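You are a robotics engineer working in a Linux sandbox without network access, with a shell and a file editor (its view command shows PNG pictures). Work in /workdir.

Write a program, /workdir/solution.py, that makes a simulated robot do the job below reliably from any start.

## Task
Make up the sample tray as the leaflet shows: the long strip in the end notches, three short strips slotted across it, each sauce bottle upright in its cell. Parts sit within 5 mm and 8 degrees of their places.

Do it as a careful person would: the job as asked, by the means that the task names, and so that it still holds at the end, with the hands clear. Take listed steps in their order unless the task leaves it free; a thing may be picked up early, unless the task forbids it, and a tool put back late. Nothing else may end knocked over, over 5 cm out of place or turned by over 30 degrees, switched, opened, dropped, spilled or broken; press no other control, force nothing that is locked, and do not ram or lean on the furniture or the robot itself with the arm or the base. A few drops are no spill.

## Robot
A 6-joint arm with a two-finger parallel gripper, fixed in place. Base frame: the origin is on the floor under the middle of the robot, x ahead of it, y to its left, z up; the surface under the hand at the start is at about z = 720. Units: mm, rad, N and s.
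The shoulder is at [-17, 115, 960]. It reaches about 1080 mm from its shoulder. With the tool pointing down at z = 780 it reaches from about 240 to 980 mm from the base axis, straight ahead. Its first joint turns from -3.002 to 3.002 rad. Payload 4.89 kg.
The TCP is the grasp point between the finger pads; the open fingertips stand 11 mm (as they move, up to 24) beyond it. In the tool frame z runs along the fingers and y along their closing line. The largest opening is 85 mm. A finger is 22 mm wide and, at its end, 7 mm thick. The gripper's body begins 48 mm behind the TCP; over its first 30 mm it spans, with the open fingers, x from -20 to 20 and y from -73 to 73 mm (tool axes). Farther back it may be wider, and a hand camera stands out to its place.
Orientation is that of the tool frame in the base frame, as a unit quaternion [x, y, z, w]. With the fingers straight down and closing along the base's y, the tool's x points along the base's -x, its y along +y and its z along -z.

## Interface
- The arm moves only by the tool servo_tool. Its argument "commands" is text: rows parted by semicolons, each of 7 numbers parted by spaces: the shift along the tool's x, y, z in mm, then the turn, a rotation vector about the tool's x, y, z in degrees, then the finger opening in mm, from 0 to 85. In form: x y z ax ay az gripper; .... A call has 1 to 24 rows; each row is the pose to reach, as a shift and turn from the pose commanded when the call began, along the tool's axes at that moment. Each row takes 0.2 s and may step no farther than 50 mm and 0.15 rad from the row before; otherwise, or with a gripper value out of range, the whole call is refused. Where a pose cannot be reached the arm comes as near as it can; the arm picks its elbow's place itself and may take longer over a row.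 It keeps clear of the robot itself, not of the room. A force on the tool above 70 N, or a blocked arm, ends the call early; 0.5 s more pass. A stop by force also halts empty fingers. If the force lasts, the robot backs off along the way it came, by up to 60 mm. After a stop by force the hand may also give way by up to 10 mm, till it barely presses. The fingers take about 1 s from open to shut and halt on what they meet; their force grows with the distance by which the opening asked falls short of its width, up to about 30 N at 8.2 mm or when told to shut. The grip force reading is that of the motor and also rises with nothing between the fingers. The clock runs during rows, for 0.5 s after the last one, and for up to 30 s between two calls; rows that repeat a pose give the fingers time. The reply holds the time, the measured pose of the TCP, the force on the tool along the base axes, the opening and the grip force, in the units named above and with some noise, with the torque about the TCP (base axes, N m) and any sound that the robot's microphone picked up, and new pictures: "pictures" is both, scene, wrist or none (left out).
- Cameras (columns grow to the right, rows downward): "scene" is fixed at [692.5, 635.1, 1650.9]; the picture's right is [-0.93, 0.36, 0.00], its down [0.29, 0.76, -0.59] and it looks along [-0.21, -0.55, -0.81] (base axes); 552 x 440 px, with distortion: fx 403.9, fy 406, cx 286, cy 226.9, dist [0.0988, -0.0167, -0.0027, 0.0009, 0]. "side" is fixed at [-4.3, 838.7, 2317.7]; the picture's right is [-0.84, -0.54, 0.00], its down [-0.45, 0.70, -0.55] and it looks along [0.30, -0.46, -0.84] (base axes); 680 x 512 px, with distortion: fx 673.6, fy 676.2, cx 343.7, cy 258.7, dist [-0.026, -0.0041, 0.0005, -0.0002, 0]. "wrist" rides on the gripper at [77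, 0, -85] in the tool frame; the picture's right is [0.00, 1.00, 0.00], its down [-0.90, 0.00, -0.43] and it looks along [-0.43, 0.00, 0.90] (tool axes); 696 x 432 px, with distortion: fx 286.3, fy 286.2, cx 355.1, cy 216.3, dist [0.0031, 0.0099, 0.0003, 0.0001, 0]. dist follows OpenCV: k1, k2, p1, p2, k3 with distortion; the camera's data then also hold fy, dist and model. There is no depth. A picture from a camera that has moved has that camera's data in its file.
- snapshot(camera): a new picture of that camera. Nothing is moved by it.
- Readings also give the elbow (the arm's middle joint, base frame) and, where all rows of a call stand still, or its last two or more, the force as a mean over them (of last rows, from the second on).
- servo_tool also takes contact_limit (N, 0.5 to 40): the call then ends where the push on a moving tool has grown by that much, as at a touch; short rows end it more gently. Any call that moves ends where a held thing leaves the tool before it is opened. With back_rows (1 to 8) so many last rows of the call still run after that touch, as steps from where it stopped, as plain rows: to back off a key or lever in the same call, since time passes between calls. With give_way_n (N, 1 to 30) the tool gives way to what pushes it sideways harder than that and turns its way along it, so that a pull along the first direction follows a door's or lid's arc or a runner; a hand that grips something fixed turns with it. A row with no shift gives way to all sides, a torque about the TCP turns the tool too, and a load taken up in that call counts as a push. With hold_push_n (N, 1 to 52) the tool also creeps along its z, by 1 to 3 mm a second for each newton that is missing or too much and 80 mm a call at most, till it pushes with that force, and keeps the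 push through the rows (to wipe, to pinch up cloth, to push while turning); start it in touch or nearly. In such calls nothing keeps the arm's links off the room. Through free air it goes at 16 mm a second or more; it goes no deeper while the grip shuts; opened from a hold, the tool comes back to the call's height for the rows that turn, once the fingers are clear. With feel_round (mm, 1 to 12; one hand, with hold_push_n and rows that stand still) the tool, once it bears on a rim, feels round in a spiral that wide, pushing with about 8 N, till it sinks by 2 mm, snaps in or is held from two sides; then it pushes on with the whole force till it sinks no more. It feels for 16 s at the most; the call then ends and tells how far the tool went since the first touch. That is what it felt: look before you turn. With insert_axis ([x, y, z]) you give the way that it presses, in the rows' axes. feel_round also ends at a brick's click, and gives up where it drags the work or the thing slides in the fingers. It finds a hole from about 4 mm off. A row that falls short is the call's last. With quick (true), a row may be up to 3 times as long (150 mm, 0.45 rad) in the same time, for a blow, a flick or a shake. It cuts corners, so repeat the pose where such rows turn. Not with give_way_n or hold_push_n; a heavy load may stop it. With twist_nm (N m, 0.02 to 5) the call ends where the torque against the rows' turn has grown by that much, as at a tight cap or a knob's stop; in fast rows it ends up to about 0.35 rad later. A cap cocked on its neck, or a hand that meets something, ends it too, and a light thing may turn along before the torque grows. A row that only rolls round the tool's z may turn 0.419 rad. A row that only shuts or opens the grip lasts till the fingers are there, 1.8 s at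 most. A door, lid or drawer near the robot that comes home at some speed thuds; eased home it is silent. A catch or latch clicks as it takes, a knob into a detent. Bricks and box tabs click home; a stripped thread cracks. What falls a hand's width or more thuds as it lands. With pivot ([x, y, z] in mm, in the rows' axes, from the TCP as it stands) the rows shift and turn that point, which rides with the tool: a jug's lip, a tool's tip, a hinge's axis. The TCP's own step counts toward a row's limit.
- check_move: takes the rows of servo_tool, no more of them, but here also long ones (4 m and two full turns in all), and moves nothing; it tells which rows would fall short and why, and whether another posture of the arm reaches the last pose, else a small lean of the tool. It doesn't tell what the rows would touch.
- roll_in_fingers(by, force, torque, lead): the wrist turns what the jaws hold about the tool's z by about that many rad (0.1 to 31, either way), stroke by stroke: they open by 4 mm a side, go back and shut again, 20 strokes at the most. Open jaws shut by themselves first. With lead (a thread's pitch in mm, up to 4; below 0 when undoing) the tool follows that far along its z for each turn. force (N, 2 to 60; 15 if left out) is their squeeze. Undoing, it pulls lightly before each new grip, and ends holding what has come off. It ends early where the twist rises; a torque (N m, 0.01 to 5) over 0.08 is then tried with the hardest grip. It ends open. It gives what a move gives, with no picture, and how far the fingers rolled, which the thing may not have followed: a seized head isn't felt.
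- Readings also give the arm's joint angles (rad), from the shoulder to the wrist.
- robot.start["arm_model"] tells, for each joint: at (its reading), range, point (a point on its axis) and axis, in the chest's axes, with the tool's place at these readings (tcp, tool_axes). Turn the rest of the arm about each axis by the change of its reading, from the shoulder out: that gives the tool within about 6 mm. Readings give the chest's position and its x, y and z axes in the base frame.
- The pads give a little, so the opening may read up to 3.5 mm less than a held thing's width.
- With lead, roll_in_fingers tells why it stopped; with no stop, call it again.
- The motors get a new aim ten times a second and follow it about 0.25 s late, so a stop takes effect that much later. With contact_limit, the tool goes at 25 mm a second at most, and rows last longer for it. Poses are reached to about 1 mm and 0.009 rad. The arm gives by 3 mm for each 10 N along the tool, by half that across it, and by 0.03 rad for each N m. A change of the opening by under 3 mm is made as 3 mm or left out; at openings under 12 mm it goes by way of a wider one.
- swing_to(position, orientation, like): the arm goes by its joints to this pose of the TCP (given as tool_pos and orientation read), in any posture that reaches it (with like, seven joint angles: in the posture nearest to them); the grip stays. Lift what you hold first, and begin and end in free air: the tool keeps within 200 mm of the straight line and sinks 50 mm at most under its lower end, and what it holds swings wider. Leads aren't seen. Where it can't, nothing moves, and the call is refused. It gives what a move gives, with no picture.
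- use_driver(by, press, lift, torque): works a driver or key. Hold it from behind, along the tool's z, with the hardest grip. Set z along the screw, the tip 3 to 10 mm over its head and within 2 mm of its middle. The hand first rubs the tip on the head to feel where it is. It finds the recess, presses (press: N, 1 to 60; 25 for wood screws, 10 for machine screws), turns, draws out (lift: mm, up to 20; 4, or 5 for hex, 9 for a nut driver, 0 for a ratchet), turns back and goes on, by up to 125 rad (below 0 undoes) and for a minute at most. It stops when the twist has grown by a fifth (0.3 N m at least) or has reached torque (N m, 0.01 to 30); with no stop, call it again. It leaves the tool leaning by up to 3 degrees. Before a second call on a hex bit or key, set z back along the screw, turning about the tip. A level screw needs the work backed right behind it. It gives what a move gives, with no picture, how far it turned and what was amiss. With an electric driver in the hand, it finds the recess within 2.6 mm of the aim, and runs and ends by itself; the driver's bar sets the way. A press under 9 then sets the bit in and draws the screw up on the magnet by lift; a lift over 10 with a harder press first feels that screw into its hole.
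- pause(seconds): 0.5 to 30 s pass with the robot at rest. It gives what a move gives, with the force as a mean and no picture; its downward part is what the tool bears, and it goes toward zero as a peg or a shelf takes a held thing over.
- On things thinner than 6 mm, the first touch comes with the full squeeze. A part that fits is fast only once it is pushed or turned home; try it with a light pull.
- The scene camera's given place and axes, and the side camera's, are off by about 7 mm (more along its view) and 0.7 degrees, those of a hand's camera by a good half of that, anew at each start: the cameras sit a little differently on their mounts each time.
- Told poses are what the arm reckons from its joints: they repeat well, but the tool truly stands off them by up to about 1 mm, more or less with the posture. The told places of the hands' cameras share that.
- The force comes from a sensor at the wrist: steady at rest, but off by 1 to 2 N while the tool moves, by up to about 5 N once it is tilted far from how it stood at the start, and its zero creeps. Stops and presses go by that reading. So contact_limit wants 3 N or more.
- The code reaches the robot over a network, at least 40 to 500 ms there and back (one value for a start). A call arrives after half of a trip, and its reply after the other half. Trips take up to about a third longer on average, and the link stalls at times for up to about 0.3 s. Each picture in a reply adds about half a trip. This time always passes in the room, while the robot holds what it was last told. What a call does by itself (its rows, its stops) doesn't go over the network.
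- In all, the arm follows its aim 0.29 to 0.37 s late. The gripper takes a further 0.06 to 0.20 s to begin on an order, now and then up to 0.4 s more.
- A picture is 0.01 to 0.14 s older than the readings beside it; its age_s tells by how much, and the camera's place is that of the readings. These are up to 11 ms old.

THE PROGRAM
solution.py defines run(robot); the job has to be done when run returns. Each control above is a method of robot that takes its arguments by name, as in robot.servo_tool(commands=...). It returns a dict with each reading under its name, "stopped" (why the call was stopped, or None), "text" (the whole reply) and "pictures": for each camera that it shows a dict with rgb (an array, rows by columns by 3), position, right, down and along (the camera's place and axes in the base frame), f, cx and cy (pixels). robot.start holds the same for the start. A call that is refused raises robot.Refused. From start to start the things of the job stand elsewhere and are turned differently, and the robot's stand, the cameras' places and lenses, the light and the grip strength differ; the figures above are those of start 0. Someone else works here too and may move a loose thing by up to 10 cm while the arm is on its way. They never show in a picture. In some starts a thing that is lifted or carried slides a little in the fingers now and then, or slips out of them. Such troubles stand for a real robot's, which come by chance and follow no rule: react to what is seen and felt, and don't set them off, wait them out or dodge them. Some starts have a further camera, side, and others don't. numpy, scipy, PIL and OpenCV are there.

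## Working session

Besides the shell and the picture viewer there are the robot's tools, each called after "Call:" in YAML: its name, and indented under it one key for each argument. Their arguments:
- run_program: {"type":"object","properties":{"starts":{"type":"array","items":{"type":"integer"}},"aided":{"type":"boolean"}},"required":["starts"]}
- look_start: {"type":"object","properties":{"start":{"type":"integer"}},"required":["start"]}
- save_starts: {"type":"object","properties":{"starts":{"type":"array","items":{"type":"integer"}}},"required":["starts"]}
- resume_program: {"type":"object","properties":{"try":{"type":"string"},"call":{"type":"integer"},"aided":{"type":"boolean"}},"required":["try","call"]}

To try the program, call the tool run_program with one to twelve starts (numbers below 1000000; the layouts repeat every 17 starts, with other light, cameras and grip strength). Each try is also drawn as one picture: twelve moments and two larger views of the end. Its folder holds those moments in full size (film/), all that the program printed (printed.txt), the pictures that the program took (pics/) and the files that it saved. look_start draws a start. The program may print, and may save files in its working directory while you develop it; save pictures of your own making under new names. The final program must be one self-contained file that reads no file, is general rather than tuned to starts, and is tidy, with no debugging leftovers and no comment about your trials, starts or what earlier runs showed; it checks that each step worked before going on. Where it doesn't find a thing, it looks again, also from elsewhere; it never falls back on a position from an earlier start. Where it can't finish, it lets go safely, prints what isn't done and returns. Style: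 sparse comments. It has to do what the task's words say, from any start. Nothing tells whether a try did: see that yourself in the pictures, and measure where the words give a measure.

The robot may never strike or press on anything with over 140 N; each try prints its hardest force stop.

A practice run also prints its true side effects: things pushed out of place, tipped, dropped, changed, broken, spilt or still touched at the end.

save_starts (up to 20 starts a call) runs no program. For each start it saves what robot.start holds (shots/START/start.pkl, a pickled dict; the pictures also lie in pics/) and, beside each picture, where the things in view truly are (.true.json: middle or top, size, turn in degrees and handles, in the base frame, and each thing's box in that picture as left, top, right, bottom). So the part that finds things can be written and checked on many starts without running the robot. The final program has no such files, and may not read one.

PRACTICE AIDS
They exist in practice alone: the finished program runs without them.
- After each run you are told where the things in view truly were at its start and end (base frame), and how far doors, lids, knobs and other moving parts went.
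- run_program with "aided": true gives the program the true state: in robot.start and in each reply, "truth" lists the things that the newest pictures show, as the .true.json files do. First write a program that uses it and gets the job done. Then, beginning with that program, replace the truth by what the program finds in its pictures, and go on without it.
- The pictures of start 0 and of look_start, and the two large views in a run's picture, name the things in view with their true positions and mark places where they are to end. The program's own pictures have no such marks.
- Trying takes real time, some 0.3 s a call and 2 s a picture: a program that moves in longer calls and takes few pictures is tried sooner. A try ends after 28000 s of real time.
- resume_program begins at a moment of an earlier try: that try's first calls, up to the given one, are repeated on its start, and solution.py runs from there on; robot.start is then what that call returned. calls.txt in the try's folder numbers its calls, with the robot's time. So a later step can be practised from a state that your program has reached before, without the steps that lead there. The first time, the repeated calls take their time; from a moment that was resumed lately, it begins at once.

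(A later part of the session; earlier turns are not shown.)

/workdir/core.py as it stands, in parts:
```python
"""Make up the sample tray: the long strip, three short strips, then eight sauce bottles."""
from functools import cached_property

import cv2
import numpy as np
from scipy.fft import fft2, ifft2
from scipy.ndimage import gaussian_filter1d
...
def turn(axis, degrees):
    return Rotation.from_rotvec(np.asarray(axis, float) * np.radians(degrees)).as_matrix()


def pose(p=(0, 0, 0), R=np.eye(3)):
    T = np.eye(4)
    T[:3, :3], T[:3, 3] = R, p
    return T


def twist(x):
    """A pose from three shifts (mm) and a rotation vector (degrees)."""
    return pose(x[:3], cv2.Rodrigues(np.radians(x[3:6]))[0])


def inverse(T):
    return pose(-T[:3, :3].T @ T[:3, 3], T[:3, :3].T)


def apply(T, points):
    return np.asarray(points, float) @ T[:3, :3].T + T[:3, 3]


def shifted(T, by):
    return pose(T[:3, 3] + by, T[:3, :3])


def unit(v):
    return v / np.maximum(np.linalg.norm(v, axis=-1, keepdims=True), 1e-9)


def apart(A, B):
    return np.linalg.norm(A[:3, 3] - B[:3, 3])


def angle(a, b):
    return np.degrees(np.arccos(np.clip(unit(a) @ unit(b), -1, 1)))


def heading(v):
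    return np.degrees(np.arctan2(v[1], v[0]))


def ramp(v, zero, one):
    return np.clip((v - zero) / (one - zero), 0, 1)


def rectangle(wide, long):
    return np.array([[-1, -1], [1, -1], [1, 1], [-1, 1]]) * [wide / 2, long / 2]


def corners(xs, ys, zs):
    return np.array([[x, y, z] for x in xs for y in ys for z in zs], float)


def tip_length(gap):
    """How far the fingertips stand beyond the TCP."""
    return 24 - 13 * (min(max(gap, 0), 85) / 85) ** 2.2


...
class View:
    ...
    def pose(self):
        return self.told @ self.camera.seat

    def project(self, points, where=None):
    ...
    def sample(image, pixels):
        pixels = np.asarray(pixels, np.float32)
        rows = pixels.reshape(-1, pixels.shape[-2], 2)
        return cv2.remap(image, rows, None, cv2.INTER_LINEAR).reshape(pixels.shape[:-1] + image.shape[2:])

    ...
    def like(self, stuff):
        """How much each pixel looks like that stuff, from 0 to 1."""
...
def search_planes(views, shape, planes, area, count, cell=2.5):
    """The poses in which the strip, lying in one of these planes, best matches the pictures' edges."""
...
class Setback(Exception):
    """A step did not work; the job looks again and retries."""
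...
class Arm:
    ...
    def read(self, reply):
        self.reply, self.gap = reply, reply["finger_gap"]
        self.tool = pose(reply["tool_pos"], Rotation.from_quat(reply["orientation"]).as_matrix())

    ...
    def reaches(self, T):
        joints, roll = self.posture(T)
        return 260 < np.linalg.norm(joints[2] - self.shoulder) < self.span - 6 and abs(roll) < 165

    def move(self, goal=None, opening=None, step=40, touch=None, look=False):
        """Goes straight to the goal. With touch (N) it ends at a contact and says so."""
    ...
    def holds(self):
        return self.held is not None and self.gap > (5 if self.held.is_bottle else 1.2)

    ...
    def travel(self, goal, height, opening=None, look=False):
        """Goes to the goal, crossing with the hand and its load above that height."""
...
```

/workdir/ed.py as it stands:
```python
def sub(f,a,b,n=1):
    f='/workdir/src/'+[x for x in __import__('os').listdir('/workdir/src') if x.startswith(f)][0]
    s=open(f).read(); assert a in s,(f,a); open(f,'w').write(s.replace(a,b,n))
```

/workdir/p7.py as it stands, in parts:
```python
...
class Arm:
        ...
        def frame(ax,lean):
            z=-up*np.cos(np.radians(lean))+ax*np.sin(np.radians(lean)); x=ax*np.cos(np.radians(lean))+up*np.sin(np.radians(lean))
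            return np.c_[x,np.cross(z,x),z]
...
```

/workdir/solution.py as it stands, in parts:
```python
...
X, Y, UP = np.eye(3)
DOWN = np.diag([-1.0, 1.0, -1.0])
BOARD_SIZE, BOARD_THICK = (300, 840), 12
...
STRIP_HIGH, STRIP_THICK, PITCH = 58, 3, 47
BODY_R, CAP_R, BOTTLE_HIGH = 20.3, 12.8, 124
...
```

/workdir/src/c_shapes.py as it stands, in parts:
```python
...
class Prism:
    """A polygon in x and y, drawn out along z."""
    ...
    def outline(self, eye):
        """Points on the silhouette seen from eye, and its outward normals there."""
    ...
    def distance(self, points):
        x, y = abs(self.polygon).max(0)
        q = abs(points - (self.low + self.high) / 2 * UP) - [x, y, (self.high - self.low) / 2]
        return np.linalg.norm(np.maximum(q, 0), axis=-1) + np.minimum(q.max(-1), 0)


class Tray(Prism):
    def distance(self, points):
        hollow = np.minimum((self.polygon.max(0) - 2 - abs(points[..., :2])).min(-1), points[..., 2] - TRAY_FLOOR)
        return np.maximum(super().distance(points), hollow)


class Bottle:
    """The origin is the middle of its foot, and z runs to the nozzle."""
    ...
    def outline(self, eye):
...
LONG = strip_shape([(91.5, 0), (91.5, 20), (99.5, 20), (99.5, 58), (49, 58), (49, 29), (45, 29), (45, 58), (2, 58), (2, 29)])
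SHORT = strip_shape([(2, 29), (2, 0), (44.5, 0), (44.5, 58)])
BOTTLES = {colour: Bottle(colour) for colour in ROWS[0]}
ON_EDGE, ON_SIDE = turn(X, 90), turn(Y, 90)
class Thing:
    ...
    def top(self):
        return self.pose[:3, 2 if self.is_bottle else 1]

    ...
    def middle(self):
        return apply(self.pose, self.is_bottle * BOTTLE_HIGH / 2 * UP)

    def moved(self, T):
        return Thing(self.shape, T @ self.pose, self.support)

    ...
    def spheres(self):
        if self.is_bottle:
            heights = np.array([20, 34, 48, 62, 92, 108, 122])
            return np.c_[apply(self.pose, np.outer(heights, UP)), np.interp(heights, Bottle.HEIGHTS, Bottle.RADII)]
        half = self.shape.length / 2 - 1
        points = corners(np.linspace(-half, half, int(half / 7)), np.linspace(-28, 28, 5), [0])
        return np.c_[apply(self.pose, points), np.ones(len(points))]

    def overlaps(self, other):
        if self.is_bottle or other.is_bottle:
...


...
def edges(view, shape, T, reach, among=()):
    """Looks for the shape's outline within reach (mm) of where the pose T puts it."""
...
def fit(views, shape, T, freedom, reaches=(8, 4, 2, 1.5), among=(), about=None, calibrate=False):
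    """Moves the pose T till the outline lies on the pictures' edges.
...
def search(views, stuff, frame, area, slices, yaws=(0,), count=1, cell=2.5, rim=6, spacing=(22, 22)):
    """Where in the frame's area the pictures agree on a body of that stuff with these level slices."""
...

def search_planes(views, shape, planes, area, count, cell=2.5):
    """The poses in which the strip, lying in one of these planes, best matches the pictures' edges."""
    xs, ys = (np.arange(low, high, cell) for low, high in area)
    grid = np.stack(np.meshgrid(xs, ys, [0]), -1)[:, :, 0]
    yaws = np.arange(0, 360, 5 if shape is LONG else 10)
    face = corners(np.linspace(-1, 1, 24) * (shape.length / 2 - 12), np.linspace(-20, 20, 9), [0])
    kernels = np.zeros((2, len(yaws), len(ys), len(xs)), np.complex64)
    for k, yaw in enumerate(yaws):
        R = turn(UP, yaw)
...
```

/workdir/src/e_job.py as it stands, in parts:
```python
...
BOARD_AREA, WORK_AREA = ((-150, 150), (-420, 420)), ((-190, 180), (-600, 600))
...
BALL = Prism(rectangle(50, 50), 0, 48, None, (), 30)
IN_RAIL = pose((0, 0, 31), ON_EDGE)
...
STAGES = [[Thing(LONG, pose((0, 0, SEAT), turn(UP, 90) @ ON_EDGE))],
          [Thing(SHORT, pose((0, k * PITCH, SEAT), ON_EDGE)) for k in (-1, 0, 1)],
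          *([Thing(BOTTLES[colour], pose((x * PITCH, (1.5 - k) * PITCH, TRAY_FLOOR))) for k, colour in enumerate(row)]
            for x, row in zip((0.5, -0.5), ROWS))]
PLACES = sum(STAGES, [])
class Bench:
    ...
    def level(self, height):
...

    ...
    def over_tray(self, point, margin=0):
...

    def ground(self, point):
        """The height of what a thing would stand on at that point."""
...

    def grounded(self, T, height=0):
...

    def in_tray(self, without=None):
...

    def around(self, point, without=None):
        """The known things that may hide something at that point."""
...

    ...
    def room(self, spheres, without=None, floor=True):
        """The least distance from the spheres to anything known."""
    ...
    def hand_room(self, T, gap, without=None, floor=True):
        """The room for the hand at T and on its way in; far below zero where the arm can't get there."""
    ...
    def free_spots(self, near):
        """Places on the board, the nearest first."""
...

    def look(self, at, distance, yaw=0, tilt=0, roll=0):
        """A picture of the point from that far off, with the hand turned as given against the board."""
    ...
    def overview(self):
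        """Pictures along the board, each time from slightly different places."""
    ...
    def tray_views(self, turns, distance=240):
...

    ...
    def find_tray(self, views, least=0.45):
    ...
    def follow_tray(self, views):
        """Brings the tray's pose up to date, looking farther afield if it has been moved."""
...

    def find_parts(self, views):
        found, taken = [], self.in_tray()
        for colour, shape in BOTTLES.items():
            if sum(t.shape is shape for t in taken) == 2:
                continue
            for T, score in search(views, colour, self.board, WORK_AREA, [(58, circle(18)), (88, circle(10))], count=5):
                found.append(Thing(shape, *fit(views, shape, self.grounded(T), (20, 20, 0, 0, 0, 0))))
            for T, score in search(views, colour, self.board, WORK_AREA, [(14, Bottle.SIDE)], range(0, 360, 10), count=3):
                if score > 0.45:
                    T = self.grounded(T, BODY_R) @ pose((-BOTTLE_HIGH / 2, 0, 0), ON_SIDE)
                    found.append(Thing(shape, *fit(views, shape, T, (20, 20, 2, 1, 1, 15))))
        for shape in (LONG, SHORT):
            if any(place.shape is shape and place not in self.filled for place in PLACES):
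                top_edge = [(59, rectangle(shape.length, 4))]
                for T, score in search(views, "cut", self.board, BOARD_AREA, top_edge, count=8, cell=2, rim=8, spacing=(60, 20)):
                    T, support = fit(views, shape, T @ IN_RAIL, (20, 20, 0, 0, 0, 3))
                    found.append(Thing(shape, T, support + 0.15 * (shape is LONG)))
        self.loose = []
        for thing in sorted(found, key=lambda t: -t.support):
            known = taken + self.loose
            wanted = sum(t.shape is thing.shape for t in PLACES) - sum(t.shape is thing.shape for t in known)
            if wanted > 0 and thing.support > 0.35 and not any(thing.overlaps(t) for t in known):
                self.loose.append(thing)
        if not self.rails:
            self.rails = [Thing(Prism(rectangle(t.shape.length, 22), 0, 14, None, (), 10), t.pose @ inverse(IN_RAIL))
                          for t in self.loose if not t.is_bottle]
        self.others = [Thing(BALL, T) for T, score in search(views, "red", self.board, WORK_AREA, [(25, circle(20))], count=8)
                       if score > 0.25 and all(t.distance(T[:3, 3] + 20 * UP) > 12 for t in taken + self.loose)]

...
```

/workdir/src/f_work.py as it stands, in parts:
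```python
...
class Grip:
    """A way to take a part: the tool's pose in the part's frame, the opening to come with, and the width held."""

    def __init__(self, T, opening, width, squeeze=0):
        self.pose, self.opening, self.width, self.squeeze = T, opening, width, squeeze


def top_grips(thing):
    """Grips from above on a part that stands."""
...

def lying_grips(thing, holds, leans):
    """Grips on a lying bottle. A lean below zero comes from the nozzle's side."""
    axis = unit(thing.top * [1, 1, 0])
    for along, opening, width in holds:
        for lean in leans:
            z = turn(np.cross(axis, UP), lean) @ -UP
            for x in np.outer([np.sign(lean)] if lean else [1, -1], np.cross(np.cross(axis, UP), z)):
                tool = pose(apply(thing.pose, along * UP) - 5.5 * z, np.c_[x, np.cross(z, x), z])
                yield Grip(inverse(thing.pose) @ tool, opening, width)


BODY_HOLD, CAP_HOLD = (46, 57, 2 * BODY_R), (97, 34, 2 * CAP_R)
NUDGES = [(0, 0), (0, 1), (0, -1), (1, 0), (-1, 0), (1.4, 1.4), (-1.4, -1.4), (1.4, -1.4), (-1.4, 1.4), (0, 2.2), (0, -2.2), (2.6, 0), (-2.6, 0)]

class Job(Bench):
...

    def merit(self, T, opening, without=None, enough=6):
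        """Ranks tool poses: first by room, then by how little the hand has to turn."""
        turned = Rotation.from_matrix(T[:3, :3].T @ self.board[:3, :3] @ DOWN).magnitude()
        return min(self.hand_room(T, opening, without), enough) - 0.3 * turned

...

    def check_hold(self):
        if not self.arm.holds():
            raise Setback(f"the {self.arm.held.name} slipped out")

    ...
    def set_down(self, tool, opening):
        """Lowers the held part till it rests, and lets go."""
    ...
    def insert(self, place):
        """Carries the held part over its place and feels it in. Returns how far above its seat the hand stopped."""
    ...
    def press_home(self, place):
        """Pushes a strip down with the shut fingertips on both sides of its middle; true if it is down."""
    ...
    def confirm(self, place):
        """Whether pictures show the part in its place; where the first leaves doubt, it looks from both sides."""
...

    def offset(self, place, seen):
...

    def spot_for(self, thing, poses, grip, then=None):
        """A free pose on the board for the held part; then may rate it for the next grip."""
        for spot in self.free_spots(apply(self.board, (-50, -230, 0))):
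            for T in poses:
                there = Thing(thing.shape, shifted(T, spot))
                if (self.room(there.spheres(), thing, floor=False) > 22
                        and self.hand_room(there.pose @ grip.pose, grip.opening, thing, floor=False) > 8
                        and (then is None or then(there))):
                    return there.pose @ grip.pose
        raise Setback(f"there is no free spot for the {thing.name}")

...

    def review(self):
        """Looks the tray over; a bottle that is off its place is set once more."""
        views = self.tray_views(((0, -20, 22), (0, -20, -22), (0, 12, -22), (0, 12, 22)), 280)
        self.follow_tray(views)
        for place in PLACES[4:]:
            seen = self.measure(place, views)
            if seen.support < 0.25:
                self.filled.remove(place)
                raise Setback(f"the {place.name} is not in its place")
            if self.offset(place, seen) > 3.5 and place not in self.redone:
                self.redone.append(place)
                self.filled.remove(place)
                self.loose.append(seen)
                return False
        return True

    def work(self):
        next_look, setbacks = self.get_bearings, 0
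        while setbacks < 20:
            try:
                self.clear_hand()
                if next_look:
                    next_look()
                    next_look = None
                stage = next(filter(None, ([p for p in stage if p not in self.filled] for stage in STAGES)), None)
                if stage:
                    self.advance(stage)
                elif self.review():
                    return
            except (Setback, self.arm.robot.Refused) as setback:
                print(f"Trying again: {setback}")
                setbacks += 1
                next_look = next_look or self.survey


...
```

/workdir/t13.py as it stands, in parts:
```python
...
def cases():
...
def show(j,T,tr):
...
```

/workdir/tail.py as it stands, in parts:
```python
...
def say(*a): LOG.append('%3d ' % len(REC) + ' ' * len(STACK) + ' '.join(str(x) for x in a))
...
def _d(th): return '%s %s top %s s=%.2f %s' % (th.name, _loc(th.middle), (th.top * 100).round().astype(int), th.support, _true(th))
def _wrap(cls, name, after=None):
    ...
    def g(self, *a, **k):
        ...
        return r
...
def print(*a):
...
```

View /workdir/pics/m.png

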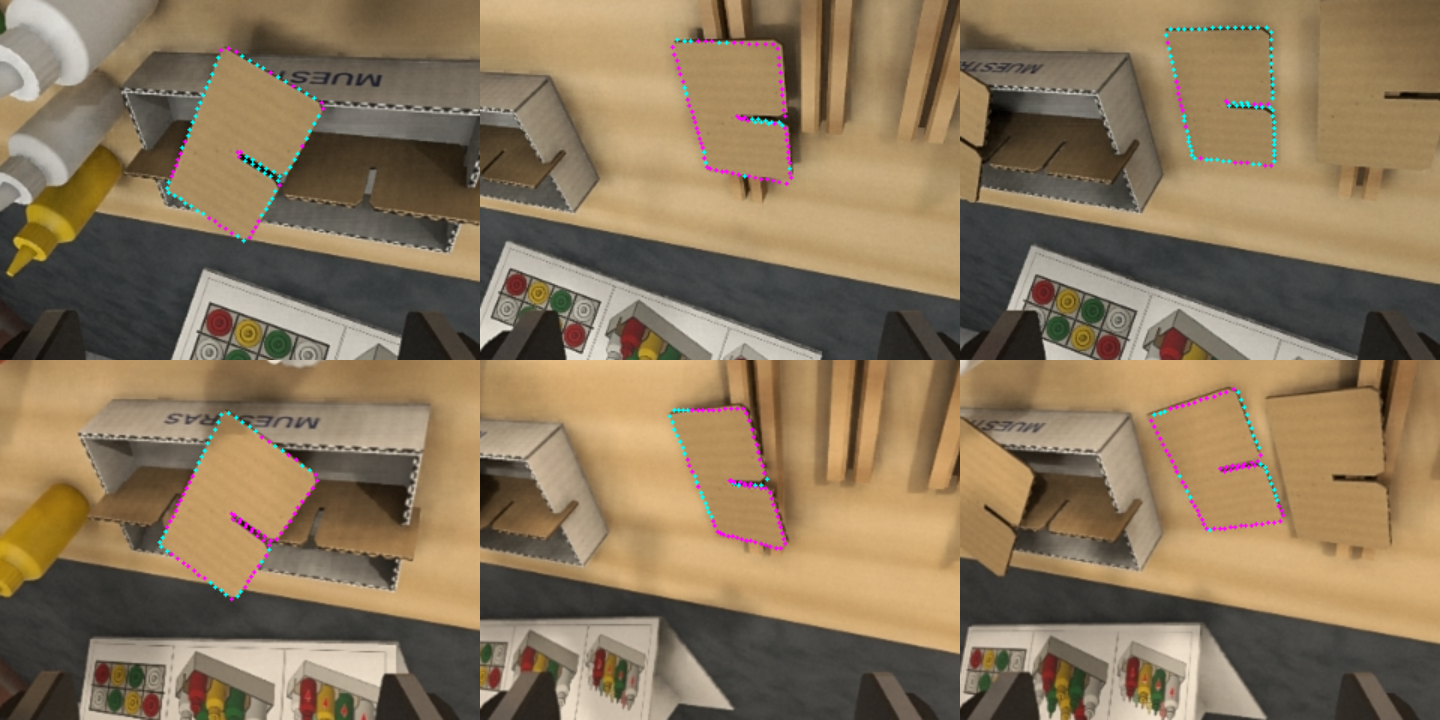

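```bash
cd /workdir && python - <<'E'
from ed import sub
sub('b','''"card": lambda: brown * ramp(light, 0.1, -0.3),''','''"card": lambda: brown * ramp(light, -0.15, -0.4),''')
sub('b','''cv2.dilate(brown * ramp(light, -0.15, -0.4), None)''','''cv2.dilate(self.like("card"), None)''')
sub('b','''        dx, dy = (cv2.Sobel(self.tones, -1, *order) / 8 for order in ((1, 0), (0, 1)))''','''        crisp = self.tones - 0.8 * cv2.GaussianBlur(self.tones, (0, 0), 4)
        dx, dy = (cv2.Sobel(crisp, -1, *order) / 8 for order in ((1, 0), (0, 1)))''')
sub('b',"0.02 ** 2), (0, 0), 1.5)","0.016 ** 2), (0, 0), 1.5)")
sub('c','''    shape.length = 2 * half[:, 0].max()
''','''    shape.length = 2 * half[:, 0].max()
    x, y, _ = shape.points.T
    sides = np.array([x < 9 - shape.length / 2, x > shape.length / 2 - 9, y < -28.9, y > 28.9])
    sides = np.vstack([sides, ~sides.any(0)])
    shape.sides = sides / sides.sum(1)[:, None]
    face = corners(np.linspace(-1, 1, int(shape.length / 10)) * (shape.length / 2 - 12), np.linspace(-20, 20, 4), [0])
    shape.face = face[np.linalg.norm(face[:, None] - shape.points, axis=2).min(1) > 6]
''')
sub('c','''    face = corners(np.linspace(-1, 1, 24) * (shape.length / 2 - 12), np.linspace(-20, 20, 9), [0])
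''','')
sub('c',"(kernels[1, k], face, 1)","(kernels[1, k], shape.face, 1)")
sub('c','''def circle(r):''','''def match(views, shape, poses):
    """How well the pictures show the strip at each pose: an edge along every side, and a plain brown face."""
    n = len(shape.points)
    points = np.vstack([shape.points, shape.points + shape.tangents, shape.face]) @ poses[:, :3, :3].transpose(0, 2, 1) + poses[:, None, :3, 3]
    total, seen = 0, 0
    for view in views:
        pixels = view.project(points)
        dx, dy = np.moveaxis(unit(pixels[:, n:2 * n] - pixels[:, :n]), -1, 0)
        pixels = pixels[:, n:]
        xx, xy, yy = np.moveaxis(view.sample(view.grain, pixels), -1, 0)
        lines = (xx - yy)[:, :n] * (dy * dy - dx * dx) - 4 * xy[:, :n] * dx * dy
        plain = (view.sample(view.like("brown"), pixels) - 1 - xx - yy)[:, n:]
        sight = view.pose[:3, 3] - poses[:, :3, 3]
        facing = np.minimum(abs((sight * poses[:, :3, 2]).sum(1)) * 450 / (sight ** 2).sum(1), 1) ** 3
        weight = view.sample(view.clear, pixels) * facing[:, None]
        total, seen = total + weight * np.c_[lines, plain], seen + weight
    values = total / np.maximum(seen, 0.5)
    sides = values[:, :n] @ shape.sides.T
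    return 0.65 * sides.mean(1) + 0.35 * sides.min(1) + 0.5 * values[:, n:].mean(1)


def climb(views, shape, T, spread, rounds=12):
    """Improves a strip's pose by random steps in its own frame. Returns the pose and its match."""
    chance, spread = np.random.default_rng(0), np.array(spread, float)
    for _ in range(rounds):
        steps = chance.normal(size=(60, 6)) * spread
        best = steps[np.argsort(-match(views, shape, np.array([T @ twist(step) for step in steps])))[:8]]
        T, spread = T @ twist(best.mean(0)), 0.5 * spread + 0.4 * best.std(0)
    return T, match(views, shape, T[None])[0]


def circle(r):''')
E
cat > t15.py <<'E'
from t13 import *
for r,k,j,ov,near,tr,new in cases():
    shape=LONG if 'long' in new['name'] else SHORT; t0=time.time()
    c=search_planes(ov,shape,[j.board@pose(z*UP) for z in (-10,2,15,30,45,60)],((-200,200),(-520,520)),18)
    res=sorted([climb(ov,shape,T,(3,3,5,8,8,4),8) for T,sc in c],key=lambda a:-a[1])
    t1=time.time(); print(r[4:],k,apply(inverse(j.board),new['centre']).round().astype(int),'%.1f'%(t1-t0),end=' ')
    seen=[]
    for T,s in res:
        if any(apart(T,U)<20 for U in seen): continue
        seen.append(T)
        if len(seen)<5: print('| %.2f'%s,show(j,T,tr) if show(j,T,tr)!='X' else apply(inverse(j.board),T[:3,3]).round().astype(int).tolist(),end='')
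    T=min(seen,key=lambda T:np.linalg.norm(T[:3,3]-new['centre']))
    out=[climb(near,shape,T@pose(R=turn(UP,a)),(3,3,4,6,6,3)) for a in (0,180)]
    print('  NEAR',*['%.2f %s'%(s,show(j,T,tr)) for T,s in out])
E
python t15.py
```

```text
start3 1 [  4 -24  55] 1.6 | 0.32 [0 1 1]/102-100| 0.14 [-181, -336, -15]| 0.14 [-181, -304, -14]| 0.14 [-169, -327, 46]  NEAR 0.44 [0 1 0]/99-100 0.09 [0 1 0]/80-100
start3 2 [-13 237  15] 1.5 | 0.39 [0 1 1]/99-100| 0.19 [0 0 4]/90-90| 0.09 [-117, 370, -6]| 0.09 [-117, 368, 20]  NEAR 0.33 [0 0 1]/90-90 0.09 [0 0 1]/90-90
start3 3 [  7 151   1] 1.5 | 0.36 [1 0 1]/99-100| 0.22 [0 1 1]/87-90| 0.19 [0 0 4]/88-90| 0.09 [-119, 371, -12]  NEAR 0.28 [0 1 1]/90-90 0.09 [0 1 1]/90-90
start4 1 [14 -1 60] 1.5 | 0.15 [-170, 349, 40]| 0.15 [-167, 334, 56]| 0.15 [-181, 350, -13]| 0.15 [-176, 335, 12]  NEAR 0.00 X 0.00 X
start4 2 [-13 238  15] 1.5 | 0.29 [-1  0  2]/99-100| 0.17 [-1  0  5]/88-90| 0.09 [-117, 370, -9]| 0.07 [-118, 363, 13]  NEAR 0.32 [0 0 1]/90-90 0.09 [0 0 1]/90-90
start4 3 [  5 180   1] 1.5 | 0.34 [-1 -1  1]/99-100| 0.25 [-1 -2  3]/96-90| 0.19 [-1  0  3]/90-90| 0.07 [-118, 370, -9]  NEAR 0.28 [-1 -2  1]/93-90 0.10 [-2 -1  2]/84-90
start5 1 [14 -1 59] 1.4 | 0.36 [0 1 1]/100-100| 0.15 [-177, 299, 14]| 0.15 [-177, 324, 12]| 0.14 [-180, 224, -1]  NEAR 0.47 [0 1 1]/98-100 0.11 [0 1 1]/80-100
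start5 2 [-19 238  15] 1.8 | 0.35 [0 1 2]/102-100| 0.21 [-2  1  5]/87-90| 0.09 [-117, 372, -12]| 0.07 [97, 365, 9]  NEAR 0.31 [0 1 0]/90-90 0.08 [0 1 1]/90-90
start5 3 [  2 172   1] 1.7 | 0.38 [0 1 2]/100-100| 0.25 [-2  0  3]/93-90| 0.23 [-1  1  3]/88-90| 0.09 [-118, 372, -5]  NEAR 0.29 [0 1 1]/90-90 0.08 [-1  1  2]/89-90
start19 1 [12  3 59] 1.7 | 0.39 [-1  1  1]/101-101| 0.15 [-172, -6, 45]| 0.15 [-180, 108, 1]| 0.15 [-171, 56, 46]  NEAR 0.48 [0 1 0]/100-101 0.10 [0 1 0]/78-101
start19 2 [  3 216  13] 1.6 | 0.38 [-1  1  1]/101-101| 0.29 [-1  0  4]/107-107| 0.11 [-117, 370, -7]| 0.10 [-117, 367, 13]  NEAR 0.34 [0 0 1]/106-107 0.08 [0 0 1]/72-107
start19 3 [ 12 147   1] 2.1 | 0.38 [-1  1  1]/101-101| 0.27 [-1  0  2]/107-107| 0.13 [-118, 370, -5]| 0.10 [-117, 367, 15]  NEAR 0.38 [-1  1  1]/105-107 0.10 [-1  1  0]/73-107
start8 0 [12 88 71] 2.4 | 0.10 [-119, 323, -17]| 0.09 [-172, 164, 54]| 0.09 [-172, 222, 52]| 0.09 [-172, 193, 55]  NEAR 0.02 X 0.00 X
start8 1 [-50 129   1] 2.7 | 0.26 [-1  0  1]/88-90| 0.08 [-117, 325, -14]| 0.08 [-118, 319, 7]| 0.06 [93, 311, 13]  NEAR 0.29 [0 0 0]/88-90 -0.00 [ 0 -1  1]/90-90
start8 2 [31 50 27] 1.6 | 0.36 [0 1 2]/87-90| 0.24 [-1  0  2]/92-90| 0.21 [-76, 88, 3]| 0.13 [-117, 371, -10]  NEAR 0.43 [0 1 0]/90-90 0.11 [0 1 0]/90-90
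start8 3 [-1 61 44] 1.5 | 0.35 [0 1 2]/88-90| 0.14 [-172, 276, 55]| 0.14 [-172, 248, 55]| 0.14 [-175, 112, 32]  NEAR 0.43 [1 1 0]/90-90 0.11 [1 1 0]/89-90
```

```bash
cd /workdir && python - <<'E'
from ed import sub
s=open('src/c_shapes.py').read()
i,j=s.index("def search_planes"),s.index("def match(")
s=s[:i]+'''def search_planes(views, shape, planes, area, cell=2.5):
    """Poses in these planes at which the strip's outline meets edges in the pictures, the best first."""
    pad = int(shape.length / 2 / cell) + 4
    xs, ys = (low + cell * (np.arange(next_fast_len(int((high - low) / cell) + 2 * pad)) - pad) for low, high in area)
    grid = np.stack(np.meshgrid(xs, ys, [0]), -1)[:, :, 0]
    inside = ((grid[..., :2] >= np.min(area, 1)) & (grid[..., :2] <= np.max(area, 1))).all(2)
    yaws = np.arange(0, 360, 5 if shape is LONG else 10)
    kernels = np.zeros((2, len(yaws), len(ys), len(xs)), np.complex64)
    for k, yaw in enumerate(yaws):
        R = turn(UP, yaw)
        directions = (shape.tangents @ R.T @ [1, 1j, 0]) ** 2
        for kernel, points, values in ((kernels[0, k], shape.points, -directions.conj()), (kernels[1, k], shape.face, 0.5)):
            i, j, _ = np.round(-points @ R.T / cell).astype(int).T
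            np.add.at(kernel, (j, i), values / len(points))
    kernels = fft2(kernels)
    results = []
    for plane in planes:
        lines, plain, seen = 0, 0, 0
        for view in views:
            pixels = view.project(apply(plane, grid))
            sight = apply(inverse(plane), view.pose[:3, 3]) - grid
            weight = view.sample(view.clear, pixels) * facing(sight, UP)
            (uy, vy), (ux, vx) = (np.moveaxis(np.gradient(pixels, axis=a), -1, 0) for a in (0, 1))
            xx, xy, yy = np.moveaxis(view.sample(view.grain, pixels), -1, 0)
            u, v = ux + 1j * uy, vx + 1j * vy
            trace = xx * abs(u) ** 2 + 2 * xy * (u * v.conj()).real + yy * abs(v) ** 2
            lines += weight * (xx + yy) * (xx * u * u + 2 * xy * u * v + yy * v * v) / (trace + 1e-9)
            plain += weight * (view.sample(view.like("brown"), pixels) - 1 - xx - yy)
            seen += weight
        maps = fft2((np.array([lines, plain]) / np.maximum(seen, 0.5)).astype(np.complex64))
        scores = ifft2(maps[0] * kernels[0] + maps[1] * kernels[1]).real
        best = np.where(inside, scores.max(0), -1)
        for _ in range(6):
            j, i = np.unravel_index(best.argmax(), best.shape)
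            if best[j, i] > 0:
                results.append((plane @ pose(grid[j, i], turn(UP, yaws[scores[:, j, i].argmax()])), best[j, i]))
            best[np.linalg.norm(grid - grid[j, i], axis=2) < 40] = -1
    return [T for T, _ in sorted(results, key=lambda r: -r[1])]


def facing(sight, normal):
    """How much a look along sight tells about a flat face."""
    return np.minimum(abs((sight * normal).sum(-1)) * 450 / (sight ** 2).sum(-1), 1) ** 3


'''+s[j:]
s=s.replace('''        sight = view.pose[:3, 3] - poses[:, :3, 3]
        facing = np.minimum(abs((sight * poses[:, :3, 2]).sum(1)) * 450 / (sight ** 2).sum(1), 1) ** 3
        weight = view.sample(view.clear, pixels) * facing[:, None]
''','''        weight = view.sample(view.clear, pixels) * facing(view.pose[:3, 3] - poses[:, :3, 3], poses[:, :3, 2])[:, None]
''').replace('''def circle(r):''','''def tumbled(views, shape, middle, count=5):
    """Poses of a bottle near that point, lying any way, at which its colour fills its outline."""
    chance = np.random.default_rng(0)
    axes = unit(chance.normal(size=(6000, 3)))
    feet = middle + chance.uniform(-35, 35, axes.shape) - BOTTLE_HIGH / 2 * axes
    heights = np.array([8, 25, 42, 59, 74, 93, 108])[:, None]
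    spine, score = feet[:, None] + heights * axes[:, None], 0
    for view in views:
        side = unit(np.cross(spine - view.pose[:3, 3], axes[:, None])) * np.interp(heights, Bottle.HEIGHTS, Bottle.RADII)
        for out, weight in ((0, 0.4), (0.7, 0.3), (-0.7, 0.3), (1.5, -0.25), (-1.5, -0.25)):
            score += weight * view.sample(view.like(shape.stuff), view.project(spine + out * side)).mean(1)
    return [pose(feet[k], swing(UP, axes[k])) for k in np.argsort(-score)[:count]]


def circle(r):''')
open('src/c_shapes.py','w').write(s)
sub('a',"import fft2, ifft2","import fft2, ifft2, next_fast_len")
sub('a','''def heading(v):''','''def swing(a, b):
    """The least rotation that takes the direction a to b."""
    return turn(unit(np.cross(a, b)), angle(a, b))


def heading(v):''')
sub('d',"return 260 < np.linalg.norm(joints[2] - self.shoulder) < self.span - 6 and abs(roll) < 165",
"""locked = abs(unit(joints[2] - joints[1]) @ T[:3, 2]) > 0.88
        return 260 < np.linalg.norm(joints[2] - self.shoulder) < self.span - 6 and abs(roll) < 165 and not locked""")
sub('d','''        return self.held is not None and self.gap > (5 if self.held.is_bottle else 1.2)''','''        return self.held is not None and self.gap > (3 if self.held.is_bottle else 1.2)''')

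s=open('src/e_job.py').read()
i=s.index("    def find_parts(self, views):")
s=s[:i]+'''    def open_places(self):
        """The empty places of the first stage that is not finished."""
        return next(filter(None, ([place for place in stage if place not in self.filled] for stage in STAGES)), [])

    def missing(self, shape):
        return sum(t.shape is shape for t in PLACES) - sum(t.shape is shape for t in self.filled + self.loose)

    def is_new(self, thing):
        return not any(thing.overlaps(t) for t in self.in_tray() + self.loose)

    def adopt(self, things, least):
        for thing in sorted(things, key=lambda t: -t.support - 0.15 * (t.shape is LONG)):
            if thing.support > least and self.missing(thing.shape) > 0 and self.is_new(thing):
                self.loose.append(thing)

    def blobs(self, views, colour, heights, count):
        """Patches of that colour that no known part accounts for."""
        found = [(T @ pose(z * UP), score) for z in heights for T, score in search(views, colour, self.board, WORK_AREA, [(z, circle(19))], count=12)]
        return [T for T, score in sorted(found, key=lambda f: -f[1])
                if score > 0.25 and all(t.distance(T[:3, 3]) > 12 for t in self.in_tray() + self.loose)][:count]

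    def find_parts(self, views, found=()):
        self.loose, found = [], list(found)
        for colour, shape in BOTTLES.items():
            if self.missing(shape):
                for T, _ in search(views, colour, self.board, WORK_AREA, [(58, circle(18)), (88, circle(10))], count=6):
                    found.append(Thing(shape, *fit(views, shape, self.grounded(T), (20, 20, 0, 0, 0, 0))))
                for T, _ in search(views, colour, self.board, WORK_AREA, [(14, Bottle.SIDE)], range(0, 360, 10), count=3):
                    T = self.grounded(T, BODY_R) @ pose((-BOTTLE_HIGH / 2, 0, 0), ON_SIDE)
                    found.append(Thing(shape, *fit(views, shape, T, (20, 20, 2, 1, 1, 15))))
        for shape in filter(self.missing, (LONG, SHORT)):
            top_edge = [(59, rectangle(shape.length, 4))]
            for T, _ in search(views, "cut", self.board, BOARD_AREA, top_edge, count=8, cell=2, rim=8, spacing=(60, 20)):
                found.append(Thing(shape, *fit(views, shape, T @ IN_RAIL, (20, 20, 0, 0, 0, 3))))
        self.adopt(found, 0.4)
        for shape in filter(self.missing, BOTTLES.values()):
            guesses = [T for blob in self.blobs(views, shape.stuff, (20, 50, 80, 110), 4) for T in tumbled(views, shape, blob[:3, 3])]
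            self.adopt([Thing(shape, *fit(views, shape, T, ANY_WAY, (12, 8, 4, 2), self.around(T[:3, 3]), pose(apply(T, 50 * UP))))
                        for T in guesses], 0.45)
        self.others = [Thing(BALL, T @ pose(-25 * UP)) for T in self.blobs(views, "red", (25,), 2)]
        if not self.rails:
            self.rails = [Thing(Prism(rectangle(t.shape.length - 20, 22), 0, 14, None, (), 10), t.pose @ inverse(IN_RAIL))
                          for t in self.loose if not t.is_bottle]

    def all_round(self, point):
        return [self.look(point, 240, 0, tilt, roll) for tilt, roll in ((-25, -22), (-25, 22), (12, 22), (12, -22))]

    def best_strip(self, views, shape, planes, area):
        guesses = [T for T in search_planes(views, shape, planes, area) if self.is_new(Thing(shape, T))][:30]
        strips = [Thing(shape, *climb(views, shape, T, (3, 3, 5, 8, 8, 4), 8)) for T in guesses]
        return max(filter(self.is_new, strips), key=lambda t: t.support, default=Thing(shape, self.tray, 0))

    def find_fallen(self, views, shape):
        """Looks for a strip that lies anywhere, then for one that leans at the tray or the rails."""
        strip = self.best_strip(views, shape, [self.board @ pose(z * UP) for z in (-10, 2, 15, 30, 45, 60)], ((-160, 180), (-560, 560)))
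        if strip.support > 0.12 and self.examine(strip, self.all_round(strip.middle)):
            return self.loose.append(strip)
        leans = [turn(UP, yaw) @ turn(X, tilt) for tilt, step in ((0, 360), (30, 45), (60, 30), (88, 30)) for yaw in range(0, 360, step)]
        for centre in [self.tray] + [rail.pose for rail in sorted(self.rails, key=lambda r: apart(r.pose, self.tray))[1:2]]:
            centre = centre @ pose(40 * UP)
            near = self.all_round(centre[:3, 3])
            planes = [centre @ pose(R[:, 2] * depth, R) for R in leans for depth in range(-105, 106, 15) if abs(R[2, 2] * depth) < 65]
            strip = self.best_strip(near, shape, planes, ((-110, 110), (-110, 110)))
            if strip.support > 0.1 and self.examine(strip, near):
                return self.loose.append(strip)

    def examine(self, strip, views):
        """Refines the pose of a fallen strip; true if the pictures bear it out."""
        tries = [climb(views, strip.shape, strip.pose @ pose(R=turn(UP, yaw)), (3, 3, 4, 6, 6, 3)) for yaw in (0, 180)]
        strip.pose, strip.support = max(tries, key=lambda t: t[1])
        if abs(strip.pose[2, 2]) > 0.995 and abs(strip.middle[2] - self.ground(strip.middle)) < 5:
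            flat = pose(strip.middle, swing(strip.pose[:3, 2], np.sign(strip.pose[2, 2]) * UP) @ strip.pose[:3, :3])
            strip.pose, _ = climb(views, strip.shape, self.grounded(flat, STRIP_THICK / 2), (1, 1, 0, 0, 0, 1))
        return strip.support > 0.17

    def survey(self):
        """Finds everything anew, whatever may have happened to it."""
        views = self.overview()
        self.find_tray(views)
        near = self.tray_views(((0, -20, 20), (0, 5, -20)))
        self.follow_tray(near)
        self.loose = []
        self.filled = [place for place in self.filled if not place.is_bottle or self.measure(place, near).support > 0.3]
        self.find_parts(views, [seen for seen in (self.measure(place, near) for place in self.open_places()) if seen.support > 0.6])
        for shape in filter(self.missing, {place.shape for place in self.open_places() if not place.is_bottle}):
            self.find_fallen(views, shape)

    def measure(self, place, views):
        """The part that is to be in that place, as the pictures show it."""
        meant = place.moved(self.tray)
        freedom, reaches = ((5, 5, 0, 0, 0, 0), (6, 3, 2, 1.5)) if place.is_bottle else ((1, 1, 1, 1, 1, 1), (3, 2, 1.5))
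        return Thing(place.shape, *fit(views, place.shape, meant.pose, freedom, reaches, self.around(meant.middle, place)))

    def in_rail(self, strip):
        return strip.upright and abs(strip.middle[2] - self.level(IN_RAIL[2, 3])) < 4

    def inspect(self, thing):
        """Looks at a loose part from near by and corrects its pose."""
        if thing.is_bottle and thing.upright:
            views, freedom = [self.look(thing.middle, 205)], (20, 20, 0, 0, 0, 0)
        elif thing.is_bottle:
            views, freedom = [self.look(thing.middle, 260, 0, tilt, roll) for tilt, roll in ((-15, -20), (10, 10))], ANY_WAY
        elif self.in_rail(thing):
            yaw = (heading((inverse(self.board) @ thing.pose)[:3, 0]) + 90) % 180 - 90
            views, freedom = [self.look(thing.middle, 220, yaw, roll=roll) for roll in (-14, 14)], (20, 20, 0, 0, 0, 5)
        elif self.examine(thing, self.all_round(thing.middle)):
            return
        else:
            raise Setback(f"the {thing.name} is not where it was")
        among = self.around(thing.middle, thing)
        thing.pose, thing.support = fit(views, thing.shape, thing.pose, freedom, among=among, about=pose(thing.middle))
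        if thing.support < 0.45:
            raise Setback(f"the {thing.name} is not where it was")
'''
s=s.replace("SEAT = ","ANY_WAY = (20, 20, 10, 15, 15, 15)\nSEAT = ",1)
open('src/e_job.py','w').write(s)

s=open('src/f_work.py').read()
s=s.replace('''    """A way to take a part: the tool's pose in the part's frame, the opening to come with, and the width held."""

    def __init__(self, T, opening, width, squeeze=0):
        self.pose, self.opening, self.width, self.squeeze = T, opening, width, squeeze
''','''    """A way to take a part: the tool's pose in the part's frame, the opening to come with, and the width held."""

    def __init__(self, T, opening, width):
        self.pose, self.opening, self.width = T, opening, width
        self.by_edges = width == STRIP_HIGH
''')
i,j=s.index("def lying_grips"),s.index("BODY_HOLD, CAP_HOLD")
s=s[:i]+'''def side_grips(bottle, holds, leans):
    """Grips on a bottle that has fallen. A lean below zero comes from the nozzle's side."""
    overhead = [UP] if abs(bottle.top[2]) < 0.9 else [turn(UP, yaw) @ X for yaw in range(0, 360, 45)]
    for side, (along, opening, width), lean in product(unit(np.cross(bottle.top, overhead)), holds, leans):
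        z = turn(side, lean) @ np.cross(bottle.top, side)
        for x in np.outer([np.sign(lean)] if lean else [1, -1], np.cross(side, z)):
            tool = pose(apply(bottle.pose, along * UP) - 5.5 * z, np.c_[x, np.cross(z, x), z])
            yield Grip(inverse(bottle.pose) @ tool, opening, width)


def face_grips(strip, sides=(0,), skews=(0,)):
    """Grips on a fallen strip's faces, over its top edge (side 0), an end (90, 270) or its bottom edge (180)."""
    lift = np.sign(strip.pose[2, 2]) * 2 * (abs(strip.pose[2, 2]) > 0.9)
    for side, skew, flip, overlap in product(sides, skews, (0, 180), (16, 24)):
        out, shifts = (strip.shape.length / 2, (0, -15, 15)) if side % 180 else (STRIP_HIGH / 2, (-20, 20, -30, 30))
        for shift in shifts:
            edge = pose(R=turn(UP, side)) @ pose((shift, out, lift), turn(UP, skew))
            yield Grip(edge @ pose((0, tip_length(0) - overlap, 0), turn(Y, flip) @ ON_EDGE.T @ DOWN), 12 if lift else 16, STRIP_THICK)


def edge_grips(strip):
    """Light grips across a strip that lies, by its long edges."""
    upper = pose(R=turn(Y, 180 * (strip.pose[2, 2] < 0)))
    return [Grip(upper @ pose((x, 0, tip_length(68)), turn(UP, yaw) @ DOWN), 68, STRIP_HIGH) for x in (0, -15, 15, -28, 28) for yaw in (0, 180)]


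'''+s[j:]
i,j=s.index("    def merit("),s.index("    def check_hold")
s=s[:i]+'''    def merit(self, T, opening, without=None, enough=6, floor=True):
        """Ranks tool poses: first by room, then by how little the hand has to turn."""
        turned = Rotation.from_matrix(T[:3, :3].T @ self.board[:3, :3] @ DOWN).magnitude()
        return min(self.hand_room(T, opening, without, floor), enough) - 0.3 * turned

    def ranked(self, thing, grips, least):
        """The grips that there is room for, the best first."""
        rated = [(self.merit(thing.pose @ grip.pose, grip.opening, thing, floor=not grip.by_edges) - 1e-3 * k, grip)
                 for k, grip in enumerate(grips)]
        return [grip for merit, grip in sorted(rated, key=lambda r: -r[0]) if merit > least]

    def take(self, thing, grip):
        arm, tool = self.arm, thing.pose @ grip.pose
        arm.travel(tool @ pose((0, 0, -50)), self.headroom, grip.opening)
        if arm.move(tool @ pose((0, 0, 4 * grip.by_edges)), step=4, touch=5):
            if (inverse(tool) @ arm.tool)[2, 3] < -3:
                raise Setback(f"the fingers met something short of the {thing.name}")
            arm.move(arm.aim @ pose((0, 0, -1.5)))
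        # Card buckles when it is squeezed edge to edge, so that grip only just closes on it.
        arm.move(opening=STRIP_HIGH - 2 if grip.by_edges else 0)
        if not max(grip.width - 5, 1.2) < arm.gap < grip.width + 3:
            raise Setback(f"the fingers missed the {thing.name}")
        self.loose.remove(thing)
        self.taken_at = arm.aim, grip.opening
        arm.held = thing.moved(inverse(arm.aim))
        arm.held.pose[1, 3] = 0
        arm.shift(30 * UP, step=8)
        self.check_hold()

'''+s[j:]
i,j=s.index("    def spot_for"),s.index("    def review")
s=s[:i]+'''    def shift_to(self, thing, grip, poses, spots, margin=22, then=None):
        """Moves the part to the first spot and pose that leave room, also for the next grip; false if there is none."""
        for spot, T in product(spots, poses):
            there = Thing(thing.shape, shifted(T, spot))
            tool = there.pose @ grip.pose
            if (self.room(there.spheres(), thing, floor=False) > margin and self.hand_room(tool, grip.opening, thing, floor=False) > 5
                    and (then is None or then(there))):
                self.take(thing, grip)
                self.set_down(tool, grip.opening)
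                return True
        return False

    def stand_up(self, bottle):
        """Stands a fallen bottle up, or else lays it in the open, where that can be done."""
        def righting_grips(thing):
            return self.ranked(thing, [*side_grips(thing, [BODY_HOLD], [-45]), *side_grips(thing, [CAP_HOLD], [-90, -65])], 0.5)

        spots = self.free_spots(apply(self.board, (-50, -230, 0)))
        yaws = [self.board[:3, :3] @ turn(UP, yaw) for yaw in (-90, 90, 180, 0, -45, 45)]
        for grip in righting_grips(bottle)[:3]:
            if self.shift_to(bottle, grip, [pose(R=R @ swing(bottle.top, UP) @ bottle.pose[:3, :3]) for R in yaws], spots):
                return
        leans = (20, 30, 10, 0, -20, 45)
        grips = (self.ranked(bottle, side_grips(bottle, [BODY_HOLD], leans), 0)
                 or self.ranked(bottle, side_grips(bottle, [CAP_HOLD, BODY_HOLD], leans), -7))
        for grip in grips[:3]:
            back = -unit(grip.pose[:3, 2] * [1, 1, 0])
            laid = pose((-BOTTLE_HIGH / 2, 0, BODY_R), np.array([UP, np.cross(back, UP), back]))
            if self.shift_to(bottle, grip, [pose(R=R) @ laid for R in yaws], spots, then=righting_grips):
                return
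        raise Setback(f"there is no room to take the {bottle.name}")

    def lay_out(self, strip):
        """Lays a fallen strip with its top edge over the board's near edge, or else at least flat in the open."""
        ys = sorted(range(-330, 331, 30), key=lambda y: abs(y - 240))
        edge = apply(self.board, [(STRIP_HIGH / 2 - OVERHANG - BOARD_SIZE[0] / 2, y, STRIP_THICK / 2) for y in ys])
        flat = pose(R=self.board[:3, :3] @ turn(UP, 90) @ turn(Y, 180 * (strip.pose[2, 2] < 0)))
        for least in (0, -5):
            for grip in self.ranked(strip, edge_grips(strip), least):
                if self.shift_to(strip, grip, [flat], edge, 6, lambda there: self.ranked(there, face_grips(there), 0.5)):
                    return
            for grip in self.ranked(strip, face_grips(strip, (0, 90, 180, 270), (0, -30, 30)), least)[:3]:
                leaning = [pose(R=self.board[:3, :3] @ turn(UP, yaw) @ turn(X, 45) @ DOWN @ grip.pose[:3, :3].T) for yaw in (0, 180, 90, -90)]
                poses = [shifted(T, -apply(T, strip.shape.points)[:, 2].min() * UP) for T in leaning]
                if self.shift_to(strip, grip, poses, self.free_spots(apply(self.board, (-80, 150, 0)))):
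                    return self.survey()
        raise Setback(f"there is no room to take the {strip.name}")

    def advance(self, places):
        """Does the next thing that is needed to fill one of these places."""
        def rank(pair):
            place, thing = pair
            stray = self.over_tray(thing.middle, 20) or not (thing.is_bottle or self.in_rail(thing))
            return self.offset(place, thing) > 4, not stray, not thing.upright, places.index(place), apart(thing.pose, self.tray)

        pairs = [(place, thing) for place in places for thing in self.loose if thing.shape is place.shape]
        if not pairs:
            raise Setback(f"no {places[0].name} is to be seen")
        place, thing = min(pairs, key=rank)
        if thing.upright and self.offset(place, thing) < 3:
            self.loose.remove(thing)
            short = np.inf
        else:
            self.inspect(thing)
            if thing.upright:
                grips = self.ranked(thing, top_grips(thing), -3)
            else:
                grips = [] if thing.is_bottle else self.ranked(thing, face_grips(thing), 0.5)
            if not grips:
                return self.stand_up(thing) if thing.is_bottle else self.lay_out(thing)
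            self.take(thing, grips[0])
            short = self.insert(place)
        self.filled.append(place)
        if not ((place.is_bottle or short < 2 or self.press_home(place)) and self.confirm(place)):
            self.filled.remove(place)
            raise Setback(f"the {place.name} is not in its place")

'''+s[j:]
s=s.replace('''                stage = next(filter(None, ([p for p in stage if p not in self.filled] for stage in STAGES)), None)
                if stage:
                    self.advance(stage)''','''                if self.open_places():
                    self.advance(self.open_places())''').replace("NUDGES =","OVERHANG = 22\nNUDGES =",1)
open('src/f_work.py','w').write(s)
sub('a',"from functools import cached_property","from functools import cached_property\nfrom itertools import product")
E
cat >> tail.py <<'E'
_wrap(Job, 'examine', lambda s, r, t, *a: say('examined', _d(t)))
_wrap(Job, 'best_strip', lambda s, r, *a: say('best_strip', _d(r)))
E
cat > t17.py <<'E'
from t13 import *
for r,k,j,ov,near,tr,new in cases():
    if r[4:]+str(k) not in ('start41','start80','start31','start192','start81','start33'): continue
    shape=LONG if 'long' in new['name'] else SHORT; t0=time.time()
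    j.all_round=lambda p:near
    j.find_fallen(ov,shape); t=j.loose[-1]
    print(r,k,'%.1fs'%(time.time()-t0),t.name,round(t.support,2),show(j,t.pose,tr),end=' ')
    if t.is_bottle: print(); continue
    t0=time.time(); log=[]
    j.take=lambda th,g:log.append(('take',g.width,g.pose[:3,3].round().tolist())); j.set_down=lambda T,o:log.append(('put',apply(inverse(j.board),T[:3,3]).round().tolist())); j.survey=lambda:0
    print('top',len(j.ranked(t,face_grips(t),.5)),end=' ')
    try: j.lay_out(t)
    except Setback as e: log.append(str(e))
    print(log,'%.1fs'%(time.time()-t0))
E
python t17.py
```

```text
012_start3 1 2.3s short strip 0.44 [0 1 1]/99-100 top 0 [('take', 58, [-28.0, 0.0, 16.0]), ('put', [-143.0, 272.0, 18.0])] 0.0s
012_start3 3 2.2s short strip 0.46 [0 0 1]/101-100 top 0 [('take', 58, [-15.0, 0.0, 16.0]), ('put', [-143.0, 285.0, 18.0])] 0.0s
012_start4 1 2.1s short strip 0.47 [-1  0  0]/98-100 top 0 [('take', 58, [-15.0, 0.0, 16.0]), ('put', [-143.0, 285.0, 18.0])] 0.0s
012_start19 2 2.0s short strip 0.49 [0 0 1]/102-101 top 0 [('take', 58, [-15.0, 0.0, 16.0]), ('put', [-143.0, 285.0, 18.0])] 0.0s
012_start8 0 24.9s long strip 0.37 [-1  1 -1]/1-0 top 16 [('take', 3, [-20.0, 37.0, 0.0]), ('put', [-55.0, 114.0, 47.0])] 0.1s
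012_start8 1 3.7s long strip 0.29 [0 0 0]/90-90 top 0 [('take', 58, [-15.0, 0.0, 16.0]), ('put', [-143.0, 105.0, 18.0])] 0.0s
```

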